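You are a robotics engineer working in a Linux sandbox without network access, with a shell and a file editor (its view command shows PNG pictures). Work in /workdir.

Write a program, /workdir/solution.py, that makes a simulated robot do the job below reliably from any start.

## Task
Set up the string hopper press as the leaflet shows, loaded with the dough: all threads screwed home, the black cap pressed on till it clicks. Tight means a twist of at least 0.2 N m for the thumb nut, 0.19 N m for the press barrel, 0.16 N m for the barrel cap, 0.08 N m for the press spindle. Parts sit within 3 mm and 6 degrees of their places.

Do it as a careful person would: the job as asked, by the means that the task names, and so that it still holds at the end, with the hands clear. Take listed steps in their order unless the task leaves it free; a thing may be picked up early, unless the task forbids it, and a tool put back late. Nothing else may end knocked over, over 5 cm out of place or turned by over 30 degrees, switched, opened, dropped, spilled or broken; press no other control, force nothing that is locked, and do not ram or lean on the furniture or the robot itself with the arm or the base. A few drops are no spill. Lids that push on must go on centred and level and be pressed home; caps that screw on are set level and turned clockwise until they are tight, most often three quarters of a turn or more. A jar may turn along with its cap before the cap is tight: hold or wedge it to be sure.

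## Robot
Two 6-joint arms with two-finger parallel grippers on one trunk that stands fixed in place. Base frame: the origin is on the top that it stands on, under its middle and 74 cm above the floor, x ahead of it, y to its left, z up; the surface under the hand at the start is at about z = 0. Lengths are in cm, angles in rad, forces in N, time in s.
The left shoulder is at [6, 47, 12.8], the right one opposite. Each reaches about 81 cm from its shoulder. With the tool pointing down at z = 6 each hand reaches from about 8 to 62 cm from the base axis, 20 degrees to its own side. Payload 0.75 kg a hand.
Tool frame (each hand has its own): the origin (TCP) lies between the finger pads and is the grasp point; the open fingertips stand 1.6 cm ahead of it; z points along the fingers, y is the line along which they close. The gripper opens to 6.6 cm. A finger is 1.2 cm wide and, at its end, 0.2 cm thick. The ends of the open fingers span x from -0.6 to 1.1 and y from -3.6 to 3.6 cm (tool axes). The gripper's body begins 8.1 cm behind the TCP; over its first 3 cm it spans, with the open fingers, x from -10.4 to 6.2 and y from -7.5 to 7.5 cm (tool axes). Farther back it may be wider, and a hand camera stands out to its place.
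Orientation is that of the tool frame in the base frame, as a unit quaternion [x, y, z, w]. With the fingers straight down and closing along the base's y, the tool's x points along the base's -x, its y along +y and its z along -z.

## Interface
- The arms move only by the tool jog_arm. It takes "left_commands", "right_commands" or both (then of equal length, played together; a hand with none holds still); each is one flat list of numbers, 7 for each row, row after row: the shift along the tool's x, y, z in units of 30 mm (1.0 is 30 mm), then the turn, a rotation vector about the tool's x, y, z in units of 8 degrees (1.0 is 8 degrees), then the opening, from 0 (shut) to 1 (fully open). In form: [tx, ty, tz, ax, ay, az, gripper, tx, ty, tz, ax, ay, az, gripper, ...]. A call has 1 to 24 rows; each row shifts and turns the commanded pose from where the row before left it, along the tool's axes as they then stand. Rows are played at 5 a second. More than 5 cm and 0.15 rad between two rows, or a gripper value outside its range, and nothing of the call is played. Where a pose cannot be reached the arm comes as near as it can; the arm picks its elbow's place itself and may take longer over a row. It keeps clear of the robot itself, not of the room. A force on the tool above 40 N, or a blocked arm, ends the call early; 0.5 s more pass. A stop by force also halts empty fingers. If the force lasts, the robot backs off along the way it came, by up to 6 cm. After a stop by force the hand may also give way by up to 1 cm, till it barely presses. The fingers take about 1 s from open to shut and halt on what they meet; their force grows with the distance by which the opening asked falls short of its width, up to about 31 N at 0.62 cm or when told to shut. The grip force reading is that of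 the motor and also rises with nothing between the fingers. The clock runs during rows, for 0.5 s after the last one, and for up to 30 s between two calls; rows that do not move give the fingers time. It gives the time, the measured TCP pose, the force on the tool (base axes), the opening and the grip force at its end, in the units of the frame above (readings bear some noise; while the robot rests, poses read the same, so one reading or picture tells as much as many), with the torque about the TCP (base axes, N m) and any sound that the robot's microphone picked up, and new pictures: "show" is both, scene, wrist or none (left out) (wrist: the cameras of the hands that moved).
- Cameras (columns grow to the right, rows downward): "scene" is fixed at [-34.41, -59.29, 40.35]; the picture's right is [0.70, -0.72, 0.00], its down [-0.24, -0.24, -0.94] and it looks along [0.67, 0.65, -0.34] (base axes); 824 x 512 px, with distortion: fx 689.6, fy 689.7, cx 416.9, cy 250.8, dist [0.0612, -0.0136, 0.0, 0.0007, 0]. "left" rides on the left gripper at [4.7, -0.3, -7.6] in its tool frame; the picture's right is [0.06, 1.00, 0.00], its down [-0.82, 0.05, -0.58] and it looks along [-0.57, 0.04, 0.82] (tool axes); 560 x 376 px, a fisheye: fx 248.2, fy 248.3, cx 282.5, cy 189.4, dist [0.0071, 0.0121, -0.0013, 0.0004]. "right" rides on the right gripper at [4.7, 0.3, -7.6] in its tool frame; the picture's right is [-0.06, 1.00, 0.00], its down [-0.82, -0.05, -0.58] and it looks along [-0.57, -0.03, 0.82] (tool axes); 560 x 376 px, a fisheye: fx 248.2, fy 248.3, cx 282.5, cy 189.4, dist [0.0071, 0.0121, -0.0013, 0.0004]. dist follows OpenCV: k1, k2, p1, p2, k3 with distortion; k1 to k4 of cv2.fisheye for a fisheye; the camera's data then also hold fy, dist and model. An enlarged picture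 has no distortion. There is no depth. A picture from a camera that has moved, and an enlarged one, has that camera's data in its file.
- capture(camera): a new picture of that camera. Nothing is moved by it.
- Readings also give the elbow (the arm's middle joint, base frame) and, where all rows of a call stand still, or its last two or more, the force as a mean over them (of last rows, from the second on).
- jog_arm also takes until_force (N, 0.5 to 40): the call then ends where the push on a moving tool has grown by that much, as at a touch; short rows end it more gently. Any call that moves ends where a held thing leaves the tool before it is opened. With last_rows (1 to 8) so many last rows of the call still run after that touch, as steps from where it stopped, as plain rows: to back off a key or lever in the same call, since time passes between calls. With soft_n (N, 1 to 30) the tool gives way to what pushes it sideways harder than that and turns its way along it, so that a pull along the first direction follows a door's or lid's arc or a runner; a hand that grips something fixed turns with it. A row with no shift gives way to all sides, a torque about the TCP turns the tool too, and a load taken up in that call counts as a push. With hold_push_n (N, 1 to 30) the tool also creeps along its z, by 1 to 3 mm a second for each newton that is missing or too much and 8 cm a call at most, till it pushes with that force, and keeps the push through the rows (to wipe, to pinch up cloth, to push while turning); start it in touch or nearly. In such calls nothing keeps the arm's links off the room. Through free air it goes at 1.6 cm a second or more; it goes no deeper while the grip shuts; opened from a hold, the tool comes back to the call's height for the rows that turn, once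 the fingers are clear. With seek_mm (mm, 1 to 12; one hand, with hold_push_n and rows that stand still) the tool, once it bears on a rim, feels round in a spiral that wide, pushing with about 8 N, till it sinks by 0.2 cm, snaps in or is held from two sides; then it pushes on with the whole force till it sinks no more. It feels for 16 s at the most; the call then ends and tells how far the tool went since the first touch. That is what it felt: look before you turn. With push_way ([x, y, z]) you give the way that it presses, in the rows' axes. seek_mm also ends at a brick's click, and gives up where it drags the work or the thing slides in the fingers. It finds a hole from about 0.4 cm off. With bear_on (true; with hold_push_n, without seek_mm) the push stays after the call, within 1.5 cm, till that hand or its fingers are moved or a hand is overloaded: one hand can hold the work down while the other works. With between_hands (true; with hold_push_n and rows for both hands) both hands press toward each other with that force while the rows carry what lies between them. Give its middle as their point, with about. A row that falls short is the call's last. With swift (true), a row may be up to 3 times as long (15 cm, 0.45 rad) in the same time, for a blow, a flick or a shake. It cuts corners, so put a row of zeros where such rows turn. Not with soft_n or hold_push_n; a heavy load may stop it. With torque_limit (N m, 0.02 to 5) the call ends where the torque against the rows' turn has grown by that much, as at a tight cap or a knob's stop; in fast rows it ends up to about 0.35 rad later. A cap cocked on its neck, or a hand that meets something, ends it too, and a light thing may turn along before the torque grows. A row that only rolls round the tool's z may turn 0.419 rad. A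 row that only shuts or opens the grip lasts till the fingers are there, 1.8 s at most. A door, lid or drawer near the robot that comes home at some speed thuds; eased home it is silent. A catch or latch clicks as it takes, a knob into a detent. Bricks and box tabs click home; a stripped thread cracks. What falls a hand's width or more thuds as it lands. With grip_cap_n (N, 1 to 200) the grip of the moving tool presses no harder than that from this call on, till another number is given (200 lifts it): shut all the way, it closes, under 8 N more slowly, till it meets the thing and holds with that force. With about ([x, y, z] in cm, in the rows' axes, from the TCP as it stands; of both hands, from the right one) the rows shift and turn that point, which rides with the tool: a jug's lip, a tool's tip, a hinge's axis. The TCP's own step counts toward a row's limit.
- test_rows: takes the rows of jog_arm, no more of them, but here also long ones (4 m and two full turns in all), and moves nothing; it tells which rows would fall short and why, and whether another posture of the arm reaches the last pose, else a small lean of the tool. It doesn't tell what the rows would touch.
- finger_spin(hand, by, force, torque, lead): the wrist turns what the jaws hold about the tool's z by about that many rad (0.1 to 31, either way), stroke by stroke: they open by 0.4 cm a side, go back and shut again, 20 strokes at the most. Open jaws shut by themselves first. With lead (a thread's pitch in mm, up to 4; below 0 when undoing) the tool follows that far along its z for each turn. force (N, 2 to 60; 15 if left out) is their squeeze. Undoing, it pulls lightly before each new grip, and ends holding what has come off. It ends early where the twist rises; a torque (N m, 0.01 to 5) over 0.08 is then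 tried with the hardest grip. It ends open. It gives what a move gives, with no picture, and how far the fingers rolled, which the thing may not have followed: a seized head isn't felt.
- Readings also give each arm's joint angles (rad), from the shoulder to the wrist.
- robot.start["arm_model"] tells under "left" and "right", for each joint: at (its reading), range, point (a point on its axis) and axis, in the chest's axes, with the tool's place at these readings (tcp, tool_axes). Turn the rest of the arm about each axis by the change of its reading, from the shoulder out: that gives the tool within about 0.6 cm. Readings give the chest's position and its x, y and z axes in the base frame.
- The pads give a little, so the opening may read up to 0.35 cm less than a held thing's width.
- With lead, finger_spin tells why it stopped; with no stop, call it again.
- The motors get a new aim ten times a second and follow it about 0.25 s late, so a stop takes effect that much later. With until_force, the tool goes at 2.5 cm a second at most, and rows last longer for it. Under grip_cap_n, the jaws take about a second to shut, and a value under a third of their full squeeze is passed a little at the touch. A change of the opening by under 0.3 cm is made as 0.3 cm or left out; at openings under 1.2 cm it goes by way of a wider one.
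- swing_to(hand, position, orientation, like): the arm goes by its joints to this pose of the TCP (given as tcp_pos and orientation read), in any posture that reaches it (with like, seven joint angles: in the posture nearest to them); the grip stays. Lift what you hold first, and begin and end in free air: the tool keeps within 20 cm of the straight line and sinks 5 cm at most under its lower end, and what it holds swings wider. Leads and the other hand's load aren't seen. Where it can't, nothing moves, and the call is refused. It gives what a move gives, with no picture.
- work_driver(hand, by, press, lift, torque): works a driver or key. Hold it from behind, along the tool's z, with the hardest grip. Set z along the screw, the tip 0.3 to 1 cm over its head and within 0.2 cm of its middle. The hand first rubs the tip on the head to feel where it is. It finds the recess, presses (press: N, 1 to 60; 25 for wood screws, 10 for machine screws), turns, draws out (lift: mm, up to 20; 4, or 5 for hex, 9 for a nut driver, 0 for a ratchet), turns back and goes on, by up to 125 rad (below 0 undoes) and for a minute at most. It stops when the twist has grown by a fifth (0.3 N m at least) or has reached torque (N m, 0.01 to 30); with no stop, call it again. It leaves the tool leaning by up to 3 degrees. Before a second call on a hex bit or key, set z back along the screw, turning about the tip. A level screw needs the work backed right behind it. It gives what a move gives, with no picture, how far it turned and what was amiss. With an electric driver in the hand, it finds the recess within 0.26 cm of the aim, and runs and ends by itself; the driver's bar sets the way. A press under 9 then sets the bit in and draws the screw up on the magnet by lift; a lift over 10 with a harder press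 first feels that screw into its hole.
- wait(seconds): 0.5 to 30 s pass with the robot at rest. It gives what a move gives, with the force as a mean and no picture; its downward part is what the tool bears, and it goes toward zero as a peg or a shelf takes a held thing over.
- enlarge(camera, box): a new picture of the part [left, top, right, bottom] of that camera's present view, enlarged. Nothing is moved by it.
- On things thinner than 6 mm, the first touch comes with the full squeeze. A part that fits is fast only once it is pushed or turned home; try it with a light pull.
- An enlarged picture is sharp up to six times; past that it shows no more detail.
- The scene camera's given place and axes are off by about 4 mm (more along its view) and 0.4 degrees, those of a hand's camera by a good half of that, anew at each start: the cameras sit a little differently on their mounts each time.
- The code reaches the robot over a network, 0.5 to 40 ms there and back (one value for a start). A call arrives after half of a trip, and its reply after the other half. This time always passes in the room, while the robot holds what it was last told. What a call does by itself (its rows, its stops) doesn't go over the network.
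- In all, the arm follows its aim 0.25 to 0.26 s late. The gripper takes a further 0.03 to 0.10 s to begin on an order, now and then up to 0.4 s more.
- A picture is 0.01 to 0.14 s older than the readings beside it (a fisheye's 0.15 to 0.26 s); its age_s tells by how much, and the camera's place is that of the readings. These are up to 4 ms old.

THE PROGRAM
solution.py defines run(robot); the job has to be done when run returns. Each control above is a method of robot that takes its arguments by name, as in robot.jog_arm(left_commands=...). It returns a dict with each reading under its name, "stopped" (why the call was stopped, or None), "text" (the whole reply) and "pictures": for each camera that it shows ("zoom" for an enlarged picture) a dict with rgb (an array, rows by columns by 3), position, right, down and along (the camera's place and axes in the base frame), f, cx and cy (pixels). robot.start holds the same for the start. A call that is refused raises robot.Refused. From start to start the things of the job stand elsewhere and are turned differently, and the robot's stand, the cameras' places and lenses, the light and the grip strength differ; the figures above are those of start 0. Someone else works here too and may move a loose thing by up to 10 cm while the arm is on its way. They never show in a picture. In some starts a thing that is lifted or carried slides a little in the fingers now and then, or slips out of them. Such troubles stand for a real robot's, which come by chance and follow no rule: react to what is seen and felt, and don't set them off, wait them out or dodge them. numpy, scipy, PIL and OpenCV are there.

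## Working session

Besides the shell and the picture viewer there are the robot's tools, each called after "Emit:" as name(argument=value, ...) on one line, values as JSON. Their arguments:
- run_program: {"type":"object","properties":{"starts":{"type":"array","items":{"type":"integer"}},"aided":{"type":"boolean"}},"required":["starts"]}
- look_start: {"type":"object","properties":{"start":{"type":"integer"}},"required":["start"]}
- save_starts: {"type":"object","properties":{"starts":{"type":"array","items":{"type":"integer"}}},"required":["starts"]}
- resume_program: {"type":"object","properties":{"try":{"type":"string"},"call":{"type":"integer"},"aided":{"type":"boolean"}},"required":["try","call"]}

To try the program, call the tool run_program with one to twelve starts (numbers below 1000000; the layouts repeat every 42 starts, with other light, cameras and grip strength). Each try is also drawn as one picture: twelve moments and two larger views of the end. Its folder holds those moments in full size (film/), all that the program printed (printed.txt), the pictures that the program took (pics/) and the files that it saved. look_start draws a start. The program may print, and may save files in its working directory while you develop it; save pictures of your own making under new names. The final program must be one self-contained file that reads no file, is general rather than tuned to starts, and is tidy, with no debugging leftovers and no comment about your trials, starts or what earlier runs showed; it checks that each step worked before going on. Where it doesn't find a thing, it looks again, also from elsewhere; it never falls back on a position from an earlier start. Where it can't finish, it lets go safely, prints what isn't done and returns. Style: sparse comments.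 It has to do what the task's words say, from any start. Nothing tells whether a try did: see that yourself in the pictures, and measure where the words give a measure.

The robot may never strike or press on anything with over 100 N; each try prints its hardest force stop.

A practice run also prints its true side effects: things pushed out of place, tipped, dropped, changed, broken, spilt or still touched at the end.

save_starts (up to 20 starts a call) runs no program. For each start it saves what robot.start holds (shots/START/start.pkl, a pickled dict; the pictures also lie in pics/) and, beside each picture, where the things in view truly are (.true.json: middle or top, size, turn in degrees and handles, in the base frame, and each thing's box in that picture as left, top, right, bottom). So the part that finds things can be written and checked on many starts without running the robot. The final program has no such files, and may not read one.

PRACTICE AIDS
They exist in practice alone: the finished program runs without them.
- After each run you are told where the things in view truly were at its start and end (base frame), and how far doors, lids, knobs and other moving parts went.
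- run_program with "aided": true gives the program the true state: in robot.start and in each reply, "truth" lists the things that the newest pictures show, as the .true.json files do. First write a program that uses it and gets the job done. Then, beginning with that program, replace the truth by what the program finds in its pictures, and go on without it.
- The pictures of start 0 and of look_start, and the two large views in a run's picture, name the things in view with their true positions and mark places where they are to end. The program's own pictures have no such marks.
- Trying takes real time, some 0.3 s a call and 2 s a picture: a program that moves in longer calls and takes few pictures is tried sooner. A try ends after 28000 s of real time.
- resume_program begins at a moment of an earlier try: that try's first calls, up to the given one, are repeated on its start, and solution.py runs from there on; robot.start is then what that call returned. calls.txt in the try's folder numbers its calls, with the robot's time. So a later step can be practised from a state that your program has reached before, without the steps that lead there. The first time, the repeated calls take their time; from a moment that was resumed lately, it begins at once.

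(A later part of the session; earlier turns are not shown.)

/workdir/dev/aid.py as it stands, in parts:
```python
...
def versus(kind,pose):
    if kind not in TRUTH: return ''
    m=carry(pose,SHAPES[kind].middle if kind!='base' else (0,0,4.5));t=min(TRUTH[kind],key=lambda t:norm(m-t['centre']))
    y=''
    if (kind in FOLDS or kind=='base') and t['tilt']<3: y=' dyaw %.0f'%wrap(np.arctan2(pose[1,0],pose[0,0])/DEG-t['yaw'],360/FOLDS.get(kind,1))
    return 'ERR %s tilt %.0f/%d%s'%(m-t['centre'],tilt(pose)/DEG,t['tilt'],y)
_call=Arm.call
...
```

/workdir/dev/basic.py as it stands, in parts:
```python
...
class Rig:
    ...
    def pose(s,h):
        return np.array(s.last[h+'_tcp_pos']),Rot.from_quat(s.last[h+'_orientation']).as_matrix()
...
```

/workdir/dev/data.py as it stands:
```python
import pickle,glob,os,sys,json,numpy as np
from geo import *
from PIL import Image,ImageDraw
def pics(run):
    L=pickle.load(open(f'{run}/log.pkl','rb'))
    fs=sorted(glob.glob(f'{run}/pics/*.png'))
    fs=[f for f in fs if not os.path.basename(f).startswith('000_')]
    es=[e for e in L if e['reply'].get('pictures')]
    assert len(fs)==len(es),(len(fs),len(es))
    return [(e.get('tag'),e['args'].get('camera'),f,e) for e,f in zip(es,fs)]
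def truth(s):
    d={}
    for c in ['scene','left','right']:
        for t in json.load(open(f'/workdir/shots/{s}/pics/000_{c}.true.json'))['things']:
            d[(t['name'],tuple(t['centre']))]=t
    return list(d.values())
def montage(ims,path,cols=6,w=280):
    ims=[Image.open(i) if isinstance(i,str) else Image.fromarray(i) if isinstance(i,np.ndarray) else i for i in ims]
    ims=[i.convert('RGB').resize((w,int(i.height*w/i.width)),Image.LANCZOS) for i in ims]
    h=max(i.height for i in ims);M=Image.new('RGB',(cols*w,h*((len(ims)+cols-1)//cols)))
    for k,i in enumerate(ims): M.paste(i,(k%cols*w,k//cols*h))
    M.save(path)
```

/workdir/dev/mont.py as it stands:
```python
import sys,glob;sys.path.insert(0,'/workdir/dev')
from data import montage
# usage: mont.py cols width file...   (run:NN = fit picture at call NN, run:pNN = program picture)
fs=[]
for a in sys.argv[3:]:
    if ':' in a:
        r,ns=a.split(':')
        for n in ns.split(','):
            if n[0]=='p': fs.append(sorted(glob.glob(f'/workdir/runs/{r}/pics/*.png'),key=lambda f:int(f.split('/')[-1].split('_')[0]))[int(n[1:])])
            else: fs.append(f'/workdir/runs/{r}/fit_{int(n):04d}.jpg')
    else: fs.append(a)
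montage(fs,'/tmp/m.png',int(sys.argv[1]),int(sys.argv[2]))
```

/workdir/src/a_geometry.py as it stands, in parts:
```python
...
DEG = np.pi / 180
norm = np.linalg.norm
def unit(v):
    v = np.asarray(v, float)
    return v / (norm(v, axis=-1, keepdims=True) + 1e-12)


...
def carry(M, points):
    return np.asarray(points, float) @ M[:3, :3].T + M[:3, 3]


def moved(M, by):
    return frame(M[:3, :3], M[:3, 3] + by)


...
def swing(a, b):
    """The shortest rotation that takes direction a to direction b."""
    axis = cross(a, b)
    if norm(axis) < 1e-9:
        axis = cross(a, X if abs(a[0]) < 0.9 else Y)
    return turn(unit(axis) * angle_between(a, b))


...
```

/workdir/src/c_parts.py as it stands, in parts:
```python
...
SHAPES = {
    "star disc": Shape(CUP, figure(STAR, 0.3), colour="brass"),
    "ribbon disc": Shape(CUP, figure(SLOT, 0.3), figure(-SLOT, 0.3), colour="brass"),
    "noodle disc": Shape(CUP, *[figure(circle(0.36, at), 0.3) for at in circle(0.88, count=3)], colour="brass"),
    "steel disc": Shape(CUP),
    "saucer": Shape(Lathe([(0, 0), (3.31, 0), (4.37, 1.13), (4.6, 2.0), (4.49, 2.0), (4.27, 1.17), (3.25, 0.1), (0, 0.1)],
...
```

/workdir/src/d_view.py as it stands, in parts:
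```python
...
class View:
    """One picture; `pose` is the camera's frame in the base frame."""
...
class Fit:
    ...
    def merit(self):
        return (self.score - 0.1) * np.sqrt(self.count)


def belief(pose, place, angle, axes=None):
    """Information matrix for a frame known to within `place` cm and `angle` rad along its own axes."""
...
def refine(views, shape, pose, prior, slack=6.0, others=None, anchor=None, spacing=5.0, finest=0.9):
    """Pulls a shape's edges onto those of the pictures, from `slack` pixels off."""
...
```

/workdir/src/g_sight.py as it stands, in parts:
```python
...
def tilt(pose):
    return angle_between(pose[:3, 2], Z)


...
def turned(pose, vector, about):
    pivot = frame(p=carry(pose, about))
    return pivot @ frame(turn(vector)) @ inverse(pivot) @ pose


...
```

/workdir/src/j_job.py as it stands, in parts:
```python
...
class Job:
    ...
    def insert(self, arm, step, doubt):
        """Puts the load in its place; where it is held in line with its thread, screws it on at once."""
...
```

View /tmp/m.png

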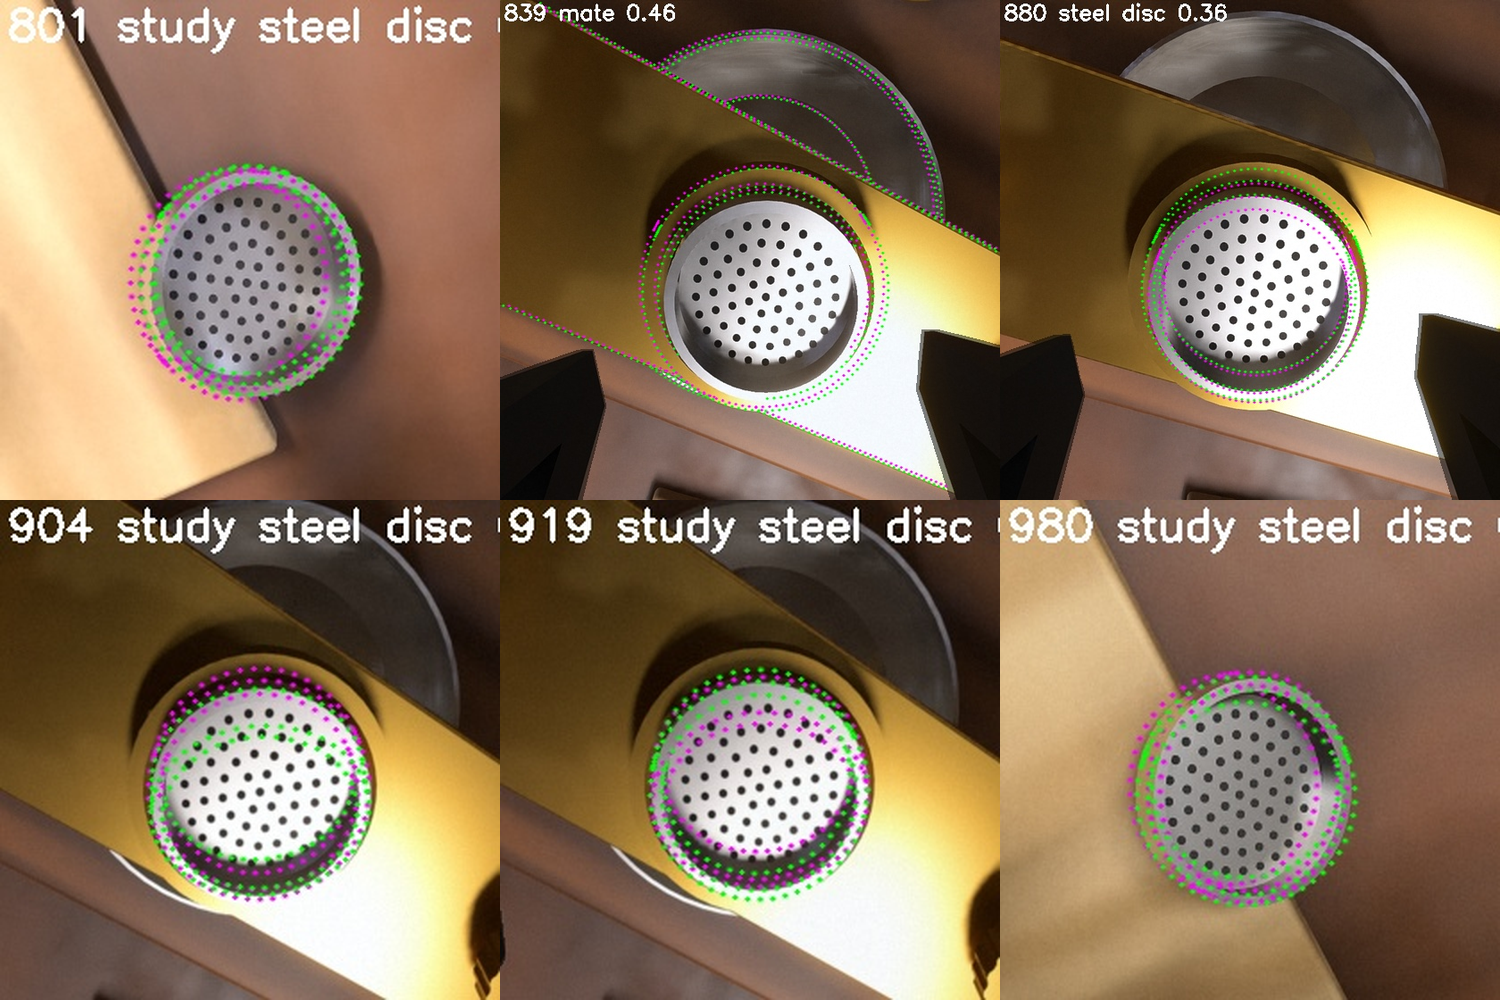

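```bash
cd /workdir && cat > dev/fits.py <<'E'
from lib import *
def unview(d):
    v=View.__new__(View);v.__dict__.update(d);return v
def load(pattern='024_*',want=lambda w:True):
    for f in sorted(glob.glob(f'/workdir/runs/{pattern}/fit_*.pkl')):
        d=pickle.load(open(f,'rb'))
        if want(d['what']):
            d['view']=unview(d['view']);d['name']=f.split('/')[-2][4:].replace('start','s')+':'+f[-8:-4];d['file']=f
            d['kind']=d['what'].replace('study ','').replace('seat ','').replace('first ','').replace('second ','').replace('held ','');yield d
def err(d,pose):
    if not d['truth']: return ''
    m=carry(pose,SHAPES[d['kind']].middle);t=min(d['truth'],key=lambda t:norm(m-t['centre']))
    return '%s tilt %.0f/%d'%((m-t['centre']).round(2),tilt(pose)/DEG,t['tilt'])
def score(views,shape,pose,others=None):
    return refine(views,shape,pose,belief(pose,1e-3,1e-4),.9,others)
E
cat > /tmp/t1.py <<'E'
import sys;sys.path.insert(0,'/workdir/dev')
from fits import *
def polish(views, shape, fit, place, angle, others=None, anchor=None,good=0.72):
    anchor=fit.pose if anchor is None else anchor
    prior=belief(anchor,place,angle)
    for _ in range(3):
        first=fit
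        R=views[-1].pose[:3,:3];pivot=carry(fit.pose,shape.middle);R=swing(R[:,2],unit(pivot-views[-1].pose[:3,3]))@R
        for step in np.r_[np.diag([.2,.2,.6,.2,.2,0])[:5],-np.diag([.2,.2,.6,.2,.2,0])[:5]]:
            if fit.score>good: return fit
            start=moved(turned(fit.pose,R@step[3:],shape.middle),R@step[:3])
            fit=max(fit,refine(views,shape,start,prior,4.0,others,anchor),key=Fit.merit)
        if fit.merit()<1.03*first.merit(): break
    return fit
n=0
for d in load(want=lambda w:not w.startswith(('held','regrip','seat','study'))):
    v=d['view'];sh=SHAPES[d['kind']];f0=score([v],sh,d['pose']);t=time.time()
    f=polish([v],sh,f0,.6,(.15,.15,.15),None,d['guess'])
    print(d['name'],d['what'],'%.2f -> %.2f'%(f0.score,f.score),err(d,d['pose']),'|',err(d,f.pose) if f.score>f0.score+.02 else '','%.1fs'%(time.time()-t))
E
python /tmp/t1.py
```

```text
s0:0246 star disc 0.76 -> 0.76 [ 0.69 -0.18  0.07] tilt 0/0 |  0.0s
s0:0295 ribbon disc 0.87 -> 0.87 [ 0.43 -0.31  0.02] tilt 0/0 |  0.0s
s0:0333 noodle disc 0.71 -> 0.72 [ 0.72 -0.4  -0.15] tilt 0/0 |  0.2s
s0:0379 saucer 0.76 -> 0.76 [ 0.97 -0.43 -0.14] tilt 0/0 |  0.0s
s0:0427 bridge 0.67 -> 0.68 [ 0.73 -0.57 -0.25] tilt 0/0 |  0.2s
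s0:0475 first nut 0.41 -> 0.45 [ 0.6  -0.54 -0.27] tilt 0/0 | [ 0.61 -0.54 -0.25] tilt 1/0 0.2s
s0:0632 second nut 0.43 -> 0.45 [ 0.55 -0.48 -0.4 ] tilt 0/0 |  0.2s
s0:0776 steel disc 0.81 -> 0.81 [-0.29 -0.38  0.2 ] tilt 0/0 |  0.0s
s0:0821 dough 0.69 -> 0.69 [-0.08 -0.52  0.26] tilt 0/0 |  0.1s
s0:0881 dough 0.34 -> 0.34 [ 0.1  -0.87 -0.83] tilt 5/0 |  0.2s
s0:0884 dough 0.39 -> 0.49 [ 0.02 -0.73 -0.12] tilt 0/0 | [ 0.03 -0.73 -1.23] tilt 0/0 0.3s
s0:0944 barrel 0.67 -> 0.67 [ 0.09 -0.72  0.25] tilt 93/94 |  0.2s
s0:1081 piston 0.78 -> 0.78 [-0.01 -0.48  0.56] tilt 28/28 |  0.0s
s0:1134 cap 0.63 -> 0.63 [-0.01 -0.74  0.15] tilt 17/17 |  0.2s
s0:1281 spindle 0.28 -> 0.28 [-0.17 -0.22  0.17] tilt 68/68 |  0.1s
s0:1295 spindle 0.28 -> 0.28 [-0.15 -0.21  0.26] tilt 68/68 |  0.1s
s0:1308 spindle 0.23 -> 0.28 [-0.16 -0.25  0.2 ] tilt 68/68 | [-0.25 -0.47  0.43] tilt 79/68 0.2s
s0:1321 spindle 0.32 -> 0.39 [-0.16 -0.21  0.19] tilt 68/68 | [-0.26 -0.36  0.16] tilt 68/68 0.2s
s0:1474 wheel 0.71 -> 0.71 [ 0.06 -0.43  0.1 ] tilt 0/0 |  0.3s
s0:1534 black cap 0.83 -> 0.83 [ 0.06 -0.37  0.12] tilt 34/32 |  0.0s
s1:0207 star disc 0.80 -> 0.80 [-0.3  -0.35  0.05] tilt 0/0 |  0.0s
s1:0253 ribbon disc 0.79 -> 0.79 [-0.49 -0.2   0.1 ] tilt 0/0 |  0.0s
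s1:0297 ribbon disc 0.62 -> 0.63 [ 0.2  -0.04 -0.07] tilt 0/0 |  0.2s
s1:0336 noodle disc 0.77 -> 0.77 [-0.07  0.12  0.04] tilt 0/0 |  0.0s
s1:0383 saucer 0.73 -> 0.73 [-0.41  0.16  0.29] tilt 0/0 |  0.0s
s1:0481 saucer 0.76 -> 0.76 [-0.59  0.17  0.19] tilt 16/16 |  0.0s
s1:0530 bridge 0.69 -> 0.70 [-0.31  0.73  0.19] tilt 0/0 |  0.2s
s1:0581 first nut 0.48 -> 0.49 [-0.15  0.33  0.15] tilt 0/0 |  0.1s
s1:0791 second nut 0.48 -> 0.48 [-0.18  0.63  0.06] tilt 0/0 |  0.1s
s1:1021 steel disc 0.76 -> 0.76 [ 0.86  0.36 -0.03] tilt 29/28 |  0.0s
s11:0198 star disc 0.73 -> 0.73 [0.16 0.1  0.25] tilt 0/0 |  0.0s
s11:0239 ribbon disc 0.72 -> 0.72 [0.31 0.1  0.12] tilt 0/0 |  0.0s
s11:0278 noodle disc 0.74 -> 0.74 [0.16 0.12 0.19] tilt 0/0 |  0.0s
s11:0317 saucer 0.70 -> 0.70 [ 0.3  -0.03  0.03] tilt 0/0 |  0.1s
s11:0364 saucer 0.67 -> 0.67 [0.33 0.   0.05] tilt 0/0 |  0.1s
s11:0403 bridge 0.63 -> 0.63 [ 0.16 -0.12 -0.05] tilt 0/0 |  0.2s
s11:0491 first nut 0.43 -> 0.43 [ 0.13 -0.04  0.04] tilt 0/0 |  0.1s
s11:0653 second nut 0.42 -> 0.42 [0.19 0.06 0.06] tilt 0/0 |  0.1s
s11:0807 steel disc 0.82 -> 0.82 [0.01 0.11 0.2 ] tilt 19/19 |  0.0s
s11:0854 steel disc 0.44 -> 0.85 [ 0.11 -0.11  0.11] tilt 6/0 | [ 0.06  0.06 -0.07] tilt 0/0 0.0s
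s11:0880 steel disc 0.36 -> 0.62 [0.03 0.51 0.85] tilt 0/0 | [0.08 0.11 0.14] tilt 0/0 0.4s
s11:0895 steel disc 0.34 -> 0.45 [-0.    0.49  0.87] tilt 0/0 | [0.06 0.33 0.57] tilt 7/0 0.3s
s11:0910 steel disc 0.31 -> 0.33 [0.05 0.06 0.22] tilt 28/0 | [0.03 0.09 0.27] tilt 35/0 0.3s
s11:0925 steel disc 0.88 -> 0.88 [0.03 0.07 0.18] tilt 0/0 |  0.0s
s11:0968 dough 0.88 -> 0.88 [0.06 0.09 0.18] tilt 0/0 |  0.0s
s11:0990 dough 0.60 -> 0.65 [ 0.07 -0.04 -0.12] tilt 1/0 | [ 0.07 -0.05 -0.17] tilt 2/0 0.2s
s11:1048 dough 0.58 -> 0.58 [ 0.12  0.42 -0.65] tilt 0/0 |  0.1s
s11:1067 dough 0.35 -> 0.45 [ 0.17  0.22 -0.02] tilt 0/0 | [-0.37  0.5  -1.05] tilt 1/0 0.2s
s15:0198 star disc 0.81 -> 0.81 [0.27 0.36 0.05] tilt 0/0 |  0.0s
s15:0244 ribbon disc 0.00 -> 0.01 [ 3.76 -3.54  0.21] tilt 0/0 |  0.6s
s5:0197 star disc 0.79 -> 0.79 [0.36 0.12 0.06] tilt 0/0 |  0.0s
s5:0253 ribbon disc 0.92 -> 0.92 [0.35 0.12 0.06] tilt 0/0 |  0.0s
s9:0201 star disc 0.75 -> 0.75 [-0.42 -0.37  0.08] tilt 0/0 |  0.0s
s9:0245 ribbon disc 0.79 -> 0.79 [-0.4  -0.39 -0.02] tilt 0/0 |  0.0s
s9:0292 ribbon disc 0.70 -> 0.70 [-0.68 -0.33  0.16] tilt 6/5 |  0.2s
s9:0330 noodle disc 0.79 -> 0.79 [-0.46 -0.31  0.19] tilt 0/0 |  0.0s
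s9:0372 saucer 0.71 -> 0.71 [-0.18 -0.35 -0.05] tilt 16/16 |  0.1s
s9:0415 bridge 0.65 -> 0.66 [-0.28 -0.37 -0.18] tilt 0/0 |  0.2s
s9:0460 first nut 0.35 -> 0.39 [-0.1  -0.3  -0.25] tilt 0/0 | [-0.1  -0.3  -0.25] tilt 1/0 0.2s
s9:0473 first nut 0.40 -> 0.41 [-0.24 -0.37 -0.04] tilt 0/0 |  0.2s
s9:0839 first nut 0.43 -> 0.43 [-0.4  -0.39 -0.08] tilt 0/0 |  0.1s
```

```bash
cd /workdir && sed -n '/===== dough/,/===== barrel/p' runs/024_start0/log.txt | grep -v "^.*held dough.*XX" | cut -c1-170; sed -n '/===== dough/,/===== barrel/p' runs/024_start11/log.txt | cut -c1-170
```

```text
 1064 #808 ===== dough
 1064 #808 SAVED dough cpu 117 rss 401
 1077 #816 study dough r 0.84 n214 [ 0.1  -0.09  0.32] [-0.  -1.   0.2] ERR [-0.15 -0.52  0.3 ] tilt 0/0
 1085 #821 dough r 0.69 n225 [ 0.08  0.   -0.04] [ 0.1 -0.  -0. ] ERR [-0.08 -0.52  0.26] tilt 0/0
 1092 #826   !! stopped in row 2 (right hand): the held thing left the tool; the commanded pose is now the []
 1092 #826 TROUBLE the right arm was stopped: stopped in row 2 (right hand): the held thing left the tool; the commanded pose is 
 1106 #836 study dough r 0.37 n246 [0.21 0.35 0.17] [-0.2 -0.3  0. ] ERR [-0.08 -0.36  0.43] tilt 1/0
 1137 #866 found dough 1.26 [ 37. -25.   3.] ERR [-0.23 -0.53 -0.04] tilt 1/0
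 1137 #866 looks 8 cpu 123
 1154 #875 study dough r 0.40 n222 [0.23 0.19 0.32] [ 1.  -1.1 -0. ] ERR [-0.04 -0.38  0.27] tilt 1/0
 1166 #881 dough r 0.34 n233 [-0.07 -0.41 -1.09] [2.  5.1 0. ] ERR [ 0.1  -0.87 -0.83] tilt 5/0
 1168 #884 dough r 0.39 n267 [0.12 0.06 0.69] [-2.  -4.6 -0. ] ERR [ 0.02 -0.73 -0.12] tilt 0/0
 1174 #889 grip r off [-0.07  0.03 -0.11] [ 0.1 -0.3  0.7] gap 2.85 sq 1.5 F [ 2.  1. -0.]
 1177 #892 held dough r 0.43 n171 [ 0.06  0.02 -0.24] [ 0.1  1.7 -4.8] 
 1177 #892 held dough r 0.50 n176 [ 0.2   0.02 -0.41] [ -1.1  -1.  -10.8] 
 1181 #895 station r 0.47 n688 [ 0.06  0.04 -0.19] [ 0.4 -0.6  0.4] ERR [-0.29 -0.22 -0.26] tilt 1/0 dyaw -1
 1181 #896 mate r 0.82 n327 [0.05 0.01 0.25] [-0.  0. -0.] 
 1181 #897 held dough r 0.48 n127 [ 0.04  0.02 -0.07] [ 0.7 -1.2 -6.9] 
 1181 #897 held dough r 0.50 n128 [ 0.05  0.02 -0.09] [ 1.  -1.6 -6.8] 
 1194 #910 held dough r 0.45 n135 [ 0.2   0.06 -0.14] [-0.7  2.9  0.6] 
 1194 #910 held dough r 0.48 n137 [ 0.29  0.11 -0.19] [-1.7  5.2  0.3] 
 1194 #910 TROUBLE the dough has slid in the fingers
 1196 #913 held dough r 0.52 n125 [ 0.06  0.03 -0.06] [ 0.6  0.2 -4.2] 
 1196 #913 held dough r 0.53 n125 [ 0.07  0.03 -0.06] [ 0.6  0.3 -5.2] 
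 1198 #916 station r 0.49 n721 [-0.01  0.02  0.22] [-0.1 -0.   0. ] ERR [-0.3  -0.2  -0.04] tilt 1/0 dyaw -1
 1198 #917 mate r 0.79 n311 [ 0.06 -0.07  0.04] [-0.  0. -0.] 
 1198 #918 held dough r 0.58 n123 [ 0.01  0.03 -0.02] [ 0.5 -0.2 -3.9] 
 1198 #918 held dough r 0.60 n122 [ 0.01  0.03 -0.01] [ 0.4 -0.  -4.9] 
 1203 #923 held dough r 0.49 n121 [-0.01  0.02  0.01] [-0.3  0.5 -3.5] 
 1203 #923 held dough r 0.52 n129 [-0.03  0.04  0.05] [-0.8  1.  -6.5] 
 1206 #924 sink r off [-0.1  0.   0. ] [ 0.1 -0.2 -0.1] gap 2.82 sq 0.5 F [1. 3. 4.] 0.05
 1211 #929 station r 0.46 n741 [ 0.04 -0.01 -0.13] [-0.2  0.3 -0.6] ERR [-0.24 -0.2  -0.17] tilt 1/0 dyaw -2
 1211 #930 mate r 0.41 n1212 [-0.01 -0.01  0.07] [-0.2 -0.1  0.2] 
 1211 #930 seat dough r 0.47 n159 [0.02 0.08 0.06] [ 2.2 -0.1  0. ] ERR [ 0.39 -0.28 -0.02] tilt 2/0
 1211 #930 verify r [0.07 0.19 0.49 0.  ] [0.01 0.01 0.06]
 1211 #930 ===== barrel
 1286 #955 ===== dough
 1286 #955 SAVED dough cpu 120 rss 418
 1297 #963 study dough r 0.78 n213 [-0.01  0.02  0.17] [-0.4 -0.7  0. ] ERR [-0.    0.1   0.24] tilt 0/0
 1306 #968 dough r 0.88 n226 [ 0.05 -0.02 -0.07] [-0.1  0.1 -0. ] ERR [0.06 0.09 0.18] tilt 0/0
 1315 #975   !! stopped in row 2 (right hand): the held thing left the tool; the commanded pose is now the []
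 1315 #975 TROUBLE the right arm was stopped: stopped in row 2 (right hand): the held thing left the tool; the commanded pose is 
 1328 #985 study dough r 0.55 n244 [ 0.18  0.33 -0.01] [ 0.1 -0.1  0. ] ERR [0.03 0.12 0.16] tilt 0/0
 1339 #990 dough r 0.60 n226 [ 0.01 -0.16 -0.28] [0.1 0.7 0.1] ERR [ 0.07 -0.04 -0.12] tilt 1/0
 1347 #996   !! stopped in row 2 (right hand): the held thing left the tool; the commanded pose is now the []
 1347 #996 TROUBLE the right arm was stopped: stopped in row 2 (right hand): the held thing left the tool; the commanded pose is 
 1360 #1006 study dough r 0.34 n246 [ 1.1  -0.12  0.31] [-0.8 -1.4 -0. ] ERR [0.21 0.18 0.19] tilt 1/0
 1391 #1032 found dough 1.33 [ 28. -17.   3.] ERR [ 0.1   0.08 -0.03] tilt 0/0
 1391 #1032 looks 6 cpu 125
 1410 #1042 study dough r 0.50 n217 [-0.13 -0.06  0.22] [ 0.1 -0.   0.3] ERR [-0.03  0.02  0.2 ] tilt 0/0
 1424 #1048 dough r 0.58 n178 [ 0.15  0.42 -0.85] [ 0.5 -0.1  0. ] ERR [ 0.12  0.42 -0.65] tilt 0/0
 1429 #1052   !! stopped in row 2 (right hand): the held thing left the tool; the commanded pose is now the []
 1429 #1052 TROUBLE the right arm was stopped: stopped in row 2 (right hand): the held thing left the tool; the commanded pose is 
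 1442 #1062 study dough r 0.36 n244 [0.32 0.57 0.79] [-0.3  0.2 -0.3] ERR [0.25 0.2  0.14] tilt 0/0
 1452 #1067 dough r 0.35 n246 [-0.07  0.02 -0.16] [ 0.  -0.1  0. ] ERR [ 0.17  0.22 -0.02] tilt 0/0
 1458 #1071 grip r off [ 0.05 -0.04 -0.15] [ 0.3 -0.5  0.5] gap 2.82 sq 0.0 F [ 0.  0. -0.]
 1460 #1074 held dough r 0.71 n175 [ 0.03 -0.   -0.2 ] [ 0.3 -0.9  2.8] 
 1460 #1074 held dough r 0.72 n175 [ 0.05 -0.   -0.22] [ 0.5 -1.2  3.8] 
 1464 #1077 station r 0.59 n625 [ 0.09 -0.15  0.03] [-0.4 -0.6 -0.2] ERR [ 0.05  0.57 -0.13] tilt 0/0 dyaw -1
 1464 #1078 mate r 0.82 n336 [-0.03  0.06  0.22] [ 0.  0. -0.] 
 1464 #1079 held dough r 0.88 n146 [ 0.03 -0.01 -0.01] [ 0.2 -0.1  2.6] 
 1464 #1079 held dough r 0.87 n147 [ 0.04 -0.01 -0.02] [ 0.3 -0.2  3.2] 
 1476 #1088 sink r off [-0.08 -0.02 -0.39] [0.  0.1 0. ] gap 2.82 sq 0.7 F [1. 3. 4.] 0.05
 1480 #1093 station r 0.53 n721 [0.06 0.18 0.14] [ 0.3 -0.1 -0.1] ERR [0.1  0.72 0.01] tilt 0/0 dyaw -1
 1480 #1094 mate r 0.54 n1135 [-0.04 -0.08  0.03] [-0.3  0.1  0.3] 
 1480 #1094 seat dough r 0.43 n172 [-0.15  0.21  0.13] [ 0.8 -0.8  0. ] ERR [-0.05  0.24  0.17] tilt 1/0
 1480 #1094 verify r [1.03 0.45 0.25 0.  ] [ 0.2  -0.16  0.13]
 1480 #1094 ===== barrel
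```

```bash
cd /workdir && python dev/mont.py 3 500 024_start0:1281,1308,475,881,884 024_start11:1067
```

```text
(no output)
```

View /tmp/m.png

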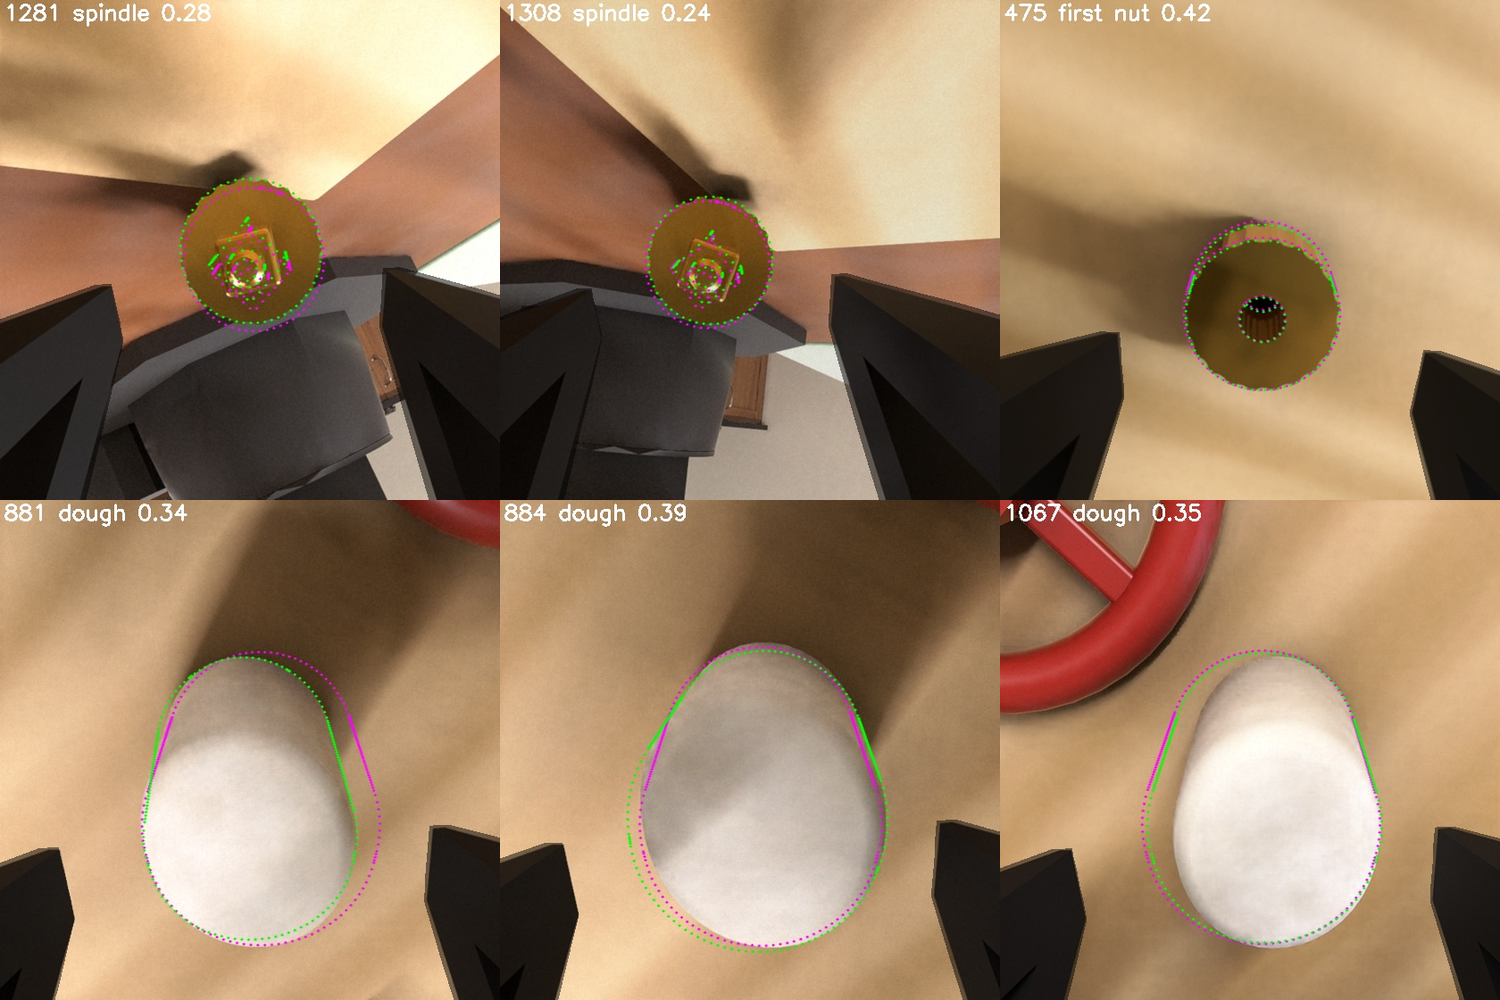

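```bash
cd /workdir && for s in 1 11; do sed -n '/===== saucer/,/===== bridge/p' runs/024_start$s/log.txt | cut -c1-160 | head -24; done; sed -n '/===== spindle/,/DONE/p' runs/024_start0/log.txt | grep -v "held\|stroke\|tighten\|centred\|regrip"| cut -c1-160
```

```text
  526 #370 ===== saucer
  526 #370 SAVED saucer cpu 110 rss 399
  540 #378 study saucer l 0.60 n1055 [0.37 0.02 0.23] [ 1.4 -0.1  0. ] ERR [-0.49  0.13  0.44] tilt 1/0
  550 #383 saucer l 0.73 n383 [ 0.08  0.01 -0.15] [-1.4  0.1 -0. ] ERR [-0.41  0.16  0.29] tilt 0/0
  559 #391 grip l off [ 0.27 -0.1   0.25] [ 0. -0.  0.] gap 0.00 sq 24.9 F [-5.  1. -1.]
  562 #394 held saucer l 0.11 n266 [ 0.01 -0.06 -0.05] [-1.4  0.8  0.8] 
  562 #394 held saucer l 0.26 n223 [-0.1  -0.14  0.13] [ -1.  -17.3   0.3] 
  568 #397 station l 0.65 n331 [ 0.19 -0.05 -0.01] [ 0.3 -0.7 -0.1] ERR [-0.14  0.18 -0.05] tilt 1/0 dyaw 2
  568 #398 mate l 0.79 n518 [-0.07 -0.03  0.06] [-0.1  0.1  0.1] 
  568 #399 held saucer l 0.00 n0 [0. 0. 0.] [0. 0. 0.] 
  568 #399 held saucer l 0.14 n281 [ 0.   -0.21  0.27] [ 3.6 25.2 -2.3] 
  568 #399 TROUBLE the saucer is not seen in the hand
  569 #401 held saucer l 0.00 n0 [0. 0. 0.] [0. 0. 0.] 
  569 #401 held saucer l 0.14 n278 [-0.01 -0.27  0.29] [ 3.6 25.1 -1.9] 
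  586 #408 down l off [ 0.    0.15 -0.47] [ 0.5 -0.1  0.1] gap 0.00 sq 25.0 F [ 1. -2.  4.]
  629 #437 looks 3 cpu 116
  669 #464 found saucer 1.34 [27. 38.  2.] ERR [-0.84  0.07  0.08] tilt 15/16
  669 #464 looks 5 cpu 120
  687 #474 study saucer l 0.55 n1046 [0.24 0.07 0.23] [-0.8 -0.3  0. ] ERR [-0.6   0.16  0.31] tilt 16/16
  702 #481 saucer l 0.76 n364 [ 0.01  0.02 -0.12] [ 0.5 -0.1  0. ] ERR [-0.59  0.17  0.19] tilt 16/16
  710 #488 grip l off [-0.02 -0.07 -0.  ] [ 0.1  0.  -0.3] gap 0.13 sq 32.7 F [-1.  1. -0.]
  712 #491 held saucer l 0.69 n258 [-0.01  0.23  0.17] [ 2.8  0.2 -1.2] 
  712 #491 held saucer l 0.72 n258 [0.04 0.23 0.26] [ 3.2  0.2 -1.8] 
  720 #495 station l 0.61 n626 [-0.16 -0.07  0.05] [-0.6  0.4  0.1] ERR [-0.27  0.15  0.  ] tilt 0/0 dyaw 2
  425 #304 ===== saucer
  425 #304 SAVED saucer cpu 94 rss 418
  438 #312 study saucer l 0.52 n1113 [ 0.01 -0.06  0.06] [ 0.1 -0.1 -0. ] ERR [ 0.28 -0.02  0.21] tilt 0/0
  449 #317 saucer l 0.70 n416 [ 0.01 -0.01 -0.19] [-0.1  0.1 -0. ] ERR [ 0.3  -0.03  0.03] tilt 0/0
  454 #321 grip l off [ 0.11  0.12 -0.01] [ 0.3 -0.1  0.2] gap 0.27 sq 32.8 F [ 3. -1. -0.]
  456 #322   !! stopped in row 6 (left hand): the held thing left the tool; the commanded pose is now the  []
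  456 #322 TROUBLE the left arm was stopped: stopped in row 6 (left hand): the held thing left the tool; the commanded pose is no
  488 #349 found saucer 1.56 [35. 42.  2.] ERR [0.41 0.06 0.17] tilt 0/0
  488 #349 looks 4 cpu 98
  504 #358 study saucer l 0.44 n1045 [-0.12 -0.07  0.11] [ 0.9 -0.4  0.1] ERR [ 0.28 -0.03  0.28] tilt 1/0
  516 #364 saucer l 0.67 n402 [ 0.04  0.02 -0.22] [-0.7  0.7  0. ] ERR [0.33 0.   0.05] tilt 0/0
  521 #369 grip l off [0.08 0.04 0.09] [-0.1  0.1 -0.5] gap 0.12 sq 32.9 F [-1. -1. -0.]
  524 #372 held saucer l 0.65 n271 [-0.05 -0.17 -0.02] [-2.6  0.9 -4.6] 
  524 #372 held saucer l 0.65 n272 [-0.09 -0.17 -0.02] [-2.6  1.  -5. ] 
  533 #376 station l 0.58 n622 [-0.06  0.08 -0.2 ] [ 0.1  0.4 -0.5] ERR [0.2  0.69 0.13] tilt 0/0 dyaw -0
  533 #377 mate l 0.67 n572 [-0.07 -0.03  0.02] [ 0.1  0.  -0. ] 
  533 #378 held saucer l 0.69 n178 [-0.01 -0.01 -0.03] [-0.3 -0.2 -0.2] 
  533 #378 held saucer l 0.69 n178 [ 0.04 -0.02 -0.05] [-0.2 -0.3  0.4] 
  540 #383 held saucer l 0.70 n177 [-0.01 -0.02 -0.  ] [-0.2  0.  -0.1] 
  540 #383 held saucer l 0.70 n179 [ 0.03 -0.03  0.  ] [-0.2 -0.   0.4] 
  542 #384 sink l off [0.   0.16 0.05] [ 0.1 -0.1 -0. ] gap 0.11 sq 33.2 F [-0.  2.  6.] 0.05
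  546 #389 station l 0.62 n394 [-0.07 -0.01  0.06] [ 0.1 -0.1  0.1] ERR [0.12 0.67 0.2 ] tilt 0/0 dyaw -0
  546 #390 mate l 0.63 n523 [-0.03 -0.03  0.04] [-0.   0.1 -0.1] 
  546 #390 seat saucer l 0.71 n344 [0.   0.16 0.05] [-0.3  0.2  0. ] ERR [-0.01  0.12  0.28] tilt 0/0
 1594 #1236 ===== spindle
 1594 #1236 SAVED spindle cpu 134 rss 401
 1607 #1244 study spindle r 0.40 n402 [-0.06 -0.14  0.01] [ 8.2 14.1  3.2] ERR [-0.24 -0.28  0.34] tilt 68/68
 1638 #1266 found spindle 1.20 [ 20. -32.   2.] ERR [-0.21 -0.36  0.28] tilt 69/68
 1638 #1266 looks 2 cpu 139
 1653 #1275 study spindle r 0.41 n406 [0.01 0.13 0.02] [-4.8 -9.6 -4.2] ERR [-0.22 -0.25  0.34] tilt 68/68
 1668 #1281 spindle r 0.28 n209 [ 0.05  0.03 -0.18] [0.3 0.3 0.3] ERR [-0.17 -0.22  0.17] tilt 68/68
 1668 #1281 TROUBLE the spindle is not where it was
 1680 #1289 study spindle r 0.38 n641 [ 0.    0.   -0.03] [ 8.4 13.6  6.4] ERR [-0.22 -0.26  0.34] tilt 68/68
 1692 #1295 spindle r 0.28 n192 [ 0.09  0.03 -0.07] [1.9 3.8 2.3] ERR [-0.15 -0.21  0.26] tilt 68/68
 1692 #1295 TROUBLE the spindle is not where it was
 1704 #1303 study spindle r 0.39 n640 [-0.    0.04 -0.03] [0.5 1.3 0.6] ERR [-0.22 -0.22  0.3 ] tilt 68/68
 1714 #1308 spindle r 0.24 n184 [ 0.07 -0.04 -0.09] [3.  5.4 2.9] ERR [-0.16 -0.25  0.2 ] tilt 68/68
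 1714 #1308 TROUBLE the spindle is not where it was
 1726 #1316 study spindle r 0.55 n349 [ 0.01 -0.01  0.09] [-11.1 -19.4  -9.1] ERR [-0.21 -0.24  0.4 ] tilt 68/68
 1736 #1321 spindle r 0.35 n172 [ 0.07  0.02 -0.21] [ -7.1 -12.4  -5.5] ERR [-0.16 -0.21  0.19] tilt 68/68
 1742 #1327 grip r off [ 0.1   0.1  -0.11] [ 0.3 -0.1  0.3] gap 2.70 sq 31.1 F [-1. -0. -0.]
 1750 #1333 station r 0.45 n500 [-0.04 -0.19 -0.16] [ 0.1 -0.2  0.1] ERR [-0.28 -0.22 -0.31] tilt 1/0 dyaw -1
 1750 #1334 mate r 0.58 n332 [0.06 0.02 0.19] [-0. -0.  0.] 
 1763 #1347 sink r off [-0.    0.01 -0.02] [ 0.1 -0.   0.2] gap 2.70 sq 31.1 F [-1. -0.  8.] 0.05
 1768 #1352 station r 0.47 n470 [0.   0.03 0.12] [-0.   0.1 -0.1] ERR [-0.27 -0.19 -0.19] tilt 1/0 dyaw -1
 1768 #1353 mate r 0.51 n938 [ 0.03 -0.04  0.05] [-0.1 -0.   0.3] 
 1768 #1353 seat spindle r 0.33 n141 [-0.    0.02  0.01] [ 0.2 -0.1 -3.3] ERR [ 0.16 -0.31 -0.1 ] tilt 1/0 dyaw 4
 1768 #1353 verify r [0.02 0.02 0.03 0.  ] [-0.01 -0.01  0.01]
 1780 #1358 station l 0.41 n790 [0.02 0.26 0.18] [0.5 0.3 0.1] ERR [-0.19 -0.07  0.04] tilt 0/0 dyaw -1
 1798 #1372 height [1.76 0.9 ] z 23.67 q5 2.84 T 0.06 gap 2.70 sq 31 [ 4. -7. -3.]
 1816 #1385 height [1.43 1.81] z 23.35 q5 2.83 T 0.06 gap 2.64 sq 31 [ 2. -3. -0.]
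 1834 #1399 height [1.04 2.71] z 22.88 q5 2.84 T 0.09 gap 2.64 sq 31 [ 2. -3. -0.]
 1851 #1413 height [0.69 3.62] z 22.73 q5 2.84 T 0.06 gap 2.64 sq 31 [ 1.  0. -9.]
 1872 #1430 height [0.27 4.52] z 22.14 q5 2.84 T 0.03 gap 2.67 sq 30 [  4. -10.   1.]
 1896 #1453 height [0.12 4.96] z 21.88 q5 0.10 T -0.14 gap 2.70 sq 31 [ 2. -6.  6.]
 1901 #1459 station l 0.41 n619 [ 0.3   0.34 -0.04] [0.1 0.  1.9] ERR [-0.29 -0.13 -0.  ] tilt 0/0 dyaw -1
 1901 #1460 mate l 0.43 n1268 [ 0.04 -0.04  0.01] [-0.3 -0.1  0.4] 
 1901 #1460 seat spindle l 0.38 n186 [ 0.02 -0.03  0.06] [-0.3 -0.2 -8. ] ERR [ 0.37 -0.29  0.04] tilt 1/0 dyaw 2
 1901 #1460 verify l [0.03 0.13 0.08 0.  ] [0.01 0.01 0.06]
 1901 #1460 ===== wheel
 1901 #1460 SAVED wheel cpu 146 rss 401
 1918 #1469 study wheel r 0.44 n1552 [-0.15  0.04  0.15] [-0.   0.5 -0.3] ERR [ 0.05 -0.4   0.19] tilt 0/0 dyaw -1
 1929 #1474 wheel r 0.71 n603 [ 0.01 -0.03 -0.09] [0.1 0.1 0.4] ERR [ 0.06 -0.43  0.1 ] tilt 0/0 dyaw -1
 1936 #1480 grip r off [ 0.09 -0.02  0.06] [ 0.1  0.  -0.4] gap 2.52 sq 30.9 F [-1. -1. -0.]
 1944 #1486 station r 0.38 n495 [ 0.25  0.07 -0.2 ] [-0.1 -0.6 -0.7] ERR [-0.03 -0.2  -0.19] tilt 1/0 dyaw -1
 1944 #1487 mate r 0.33 n171 [-0.08  0.02  0.05] [ 0.  -0.1  0.4] 
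 1971 #1514 sink r off [-0.04 -0.05  0.4 ] [ 0.3 -0.1 -0.1] gap 2.52 sq 30.5 F [ 5. 12.  8.] 0.05
 1973 #1515 sink r off [-0.04 -0.01  0.08] [ 0.4 -0.2 -0.2] gap 2.52 sq 30.8 F [-2. -9.  5.] 0.3
 1977 #1520 station r 0.36 n445 [-0.18  0.21  0.05] [0.3 0.1 0.3] ERR [-0.21 -0.   -0.14] tilt 1/0 dyaw -1
 1977 #1521 mate r 0.42 n652 [-0.01 -0.18  0.03] [-0.1  0.1 -0.1] 
 1977 #1521 seat wheel r 0.81 n409 [ 0.04  0.02 -0.01] [-0.3  0.3 -0.2] ERR [ 0.24 -0.24 -0.11] tilt 1/0 dyaw -1
 1977 #1521 verify r [0.1  0.02 0.09 0.02] [ 0.04 -0.03 -0.01]
 1977 #1521 ===== black cap
 1977 #1521 SAVED black cap cpu 149 rss 401
 1991 #1529 study black cap r 0.61 n224 [ 0.02 -0.15  0.  ] [-3.1  0.3  5.1] ERR [-0.03 -0.3   0.21] tilt 32/32
 2001 #1534 black cap r 0.83 n176 [ 0.1  -0.09 -0.08] [-1.1 -1.2 -0.6] ERR [ 0.06 -0.37  0.12] tilt 34/32
 2010 #1542 grip r off [ 0.02 -0.    0.04] [-0.3 -0.2 -0.2] gap 1.86 sq 31.4 F [-0. -4. -1.]
 2022 #1549 station r 0.47 n428 [-0.06 -0.04 -0.09] [-0.2  0.   0.3] ERR [-0.32 -0.23 -0.19] tilt 1/0 dyaw -1
 2022 #1550 mate r 0.51 n108 [-0.02 -0.04  0.05] [-0.1 -0.  -2.9] 
 2030 #1558 sink r off [ 0.05 -0.01  0.41] [ 0.7 -0.3 -0. ] gap 1.86 sq 31.3 F [ 3. 13.  8.] 0.05
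 2031 #1559 sink r off [ 0.07  0.05 -0.02] [ 0.4 -0.2 -0. ] gap 1.86 sq 30.6 F [ 0.  1. 12.] 0.3
 2034 #1561 press r off [-0.01 -0.02  0.  ] [ 0.5 -0.  -0.3] gap 1.86 sq 30.6 F [ 2. 13.  9.] 0.3
 2036 #1562   !!  ['heard: snap']
 2036 #1562 press r off [ 0.02 -0.04 -0.13] [ 0.4 -0.2  0.1] gap 1.86 sq 30.7 F [-2. -4. 12.] 0.55
 2040 #1567 station r 0.47 n461 [-0.01  0.19  0.05] [ 0.2  0.  -0.2] ERR [-0.33 -0.07 -0.14] tilt 0/0 dyaw -1
 2040 #1568 mate r 0.48 n1248 [-0.02 -0.09 -0.  ] [-0.4  0.2  0.1] 
 2040 #1568 seat black cap r 0.74 n212 [-0.06 -0.02  0.08] [-0.4  1.6  0. ] ERR [ 0.08 -0.23 -0.06] tilt 2/0
 2040 #1568 verify r [0.08 0.17 0.36 0.  ] [-0.03  0.03  0.08]
 2040 #1568 DONE
```

```bash
cd /workdir && grep "found saucer" runs/024_start1/log.txt; python dev/mont.py 3 500 024_start1:383,394,481,491 024_start11:317,372; sed -n '385,394p' runs/024_start1/calls.txt
```

```text
  200 #157 found saucer 1.68 [28. 38.  2.] ERR [-0.86  0.13  0.21] tilt 0/0
  669 #464 found saucer 1.34 [27. 38.  2.] ERR [-0.84  0.07  0.08] tilt 15/16
385 552.7 s jog_arm
386 553.7 s jog_arm
387 555.6 s jog_arm
388 556.6 s jog_arm
389 557.5 s jog_arm
390 558.3 s jog_arm
391 559.4 s jog_arm
392 561.2 s jog_arm
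393 561.9 s jog_arm
394 562.0 s enlarge
```

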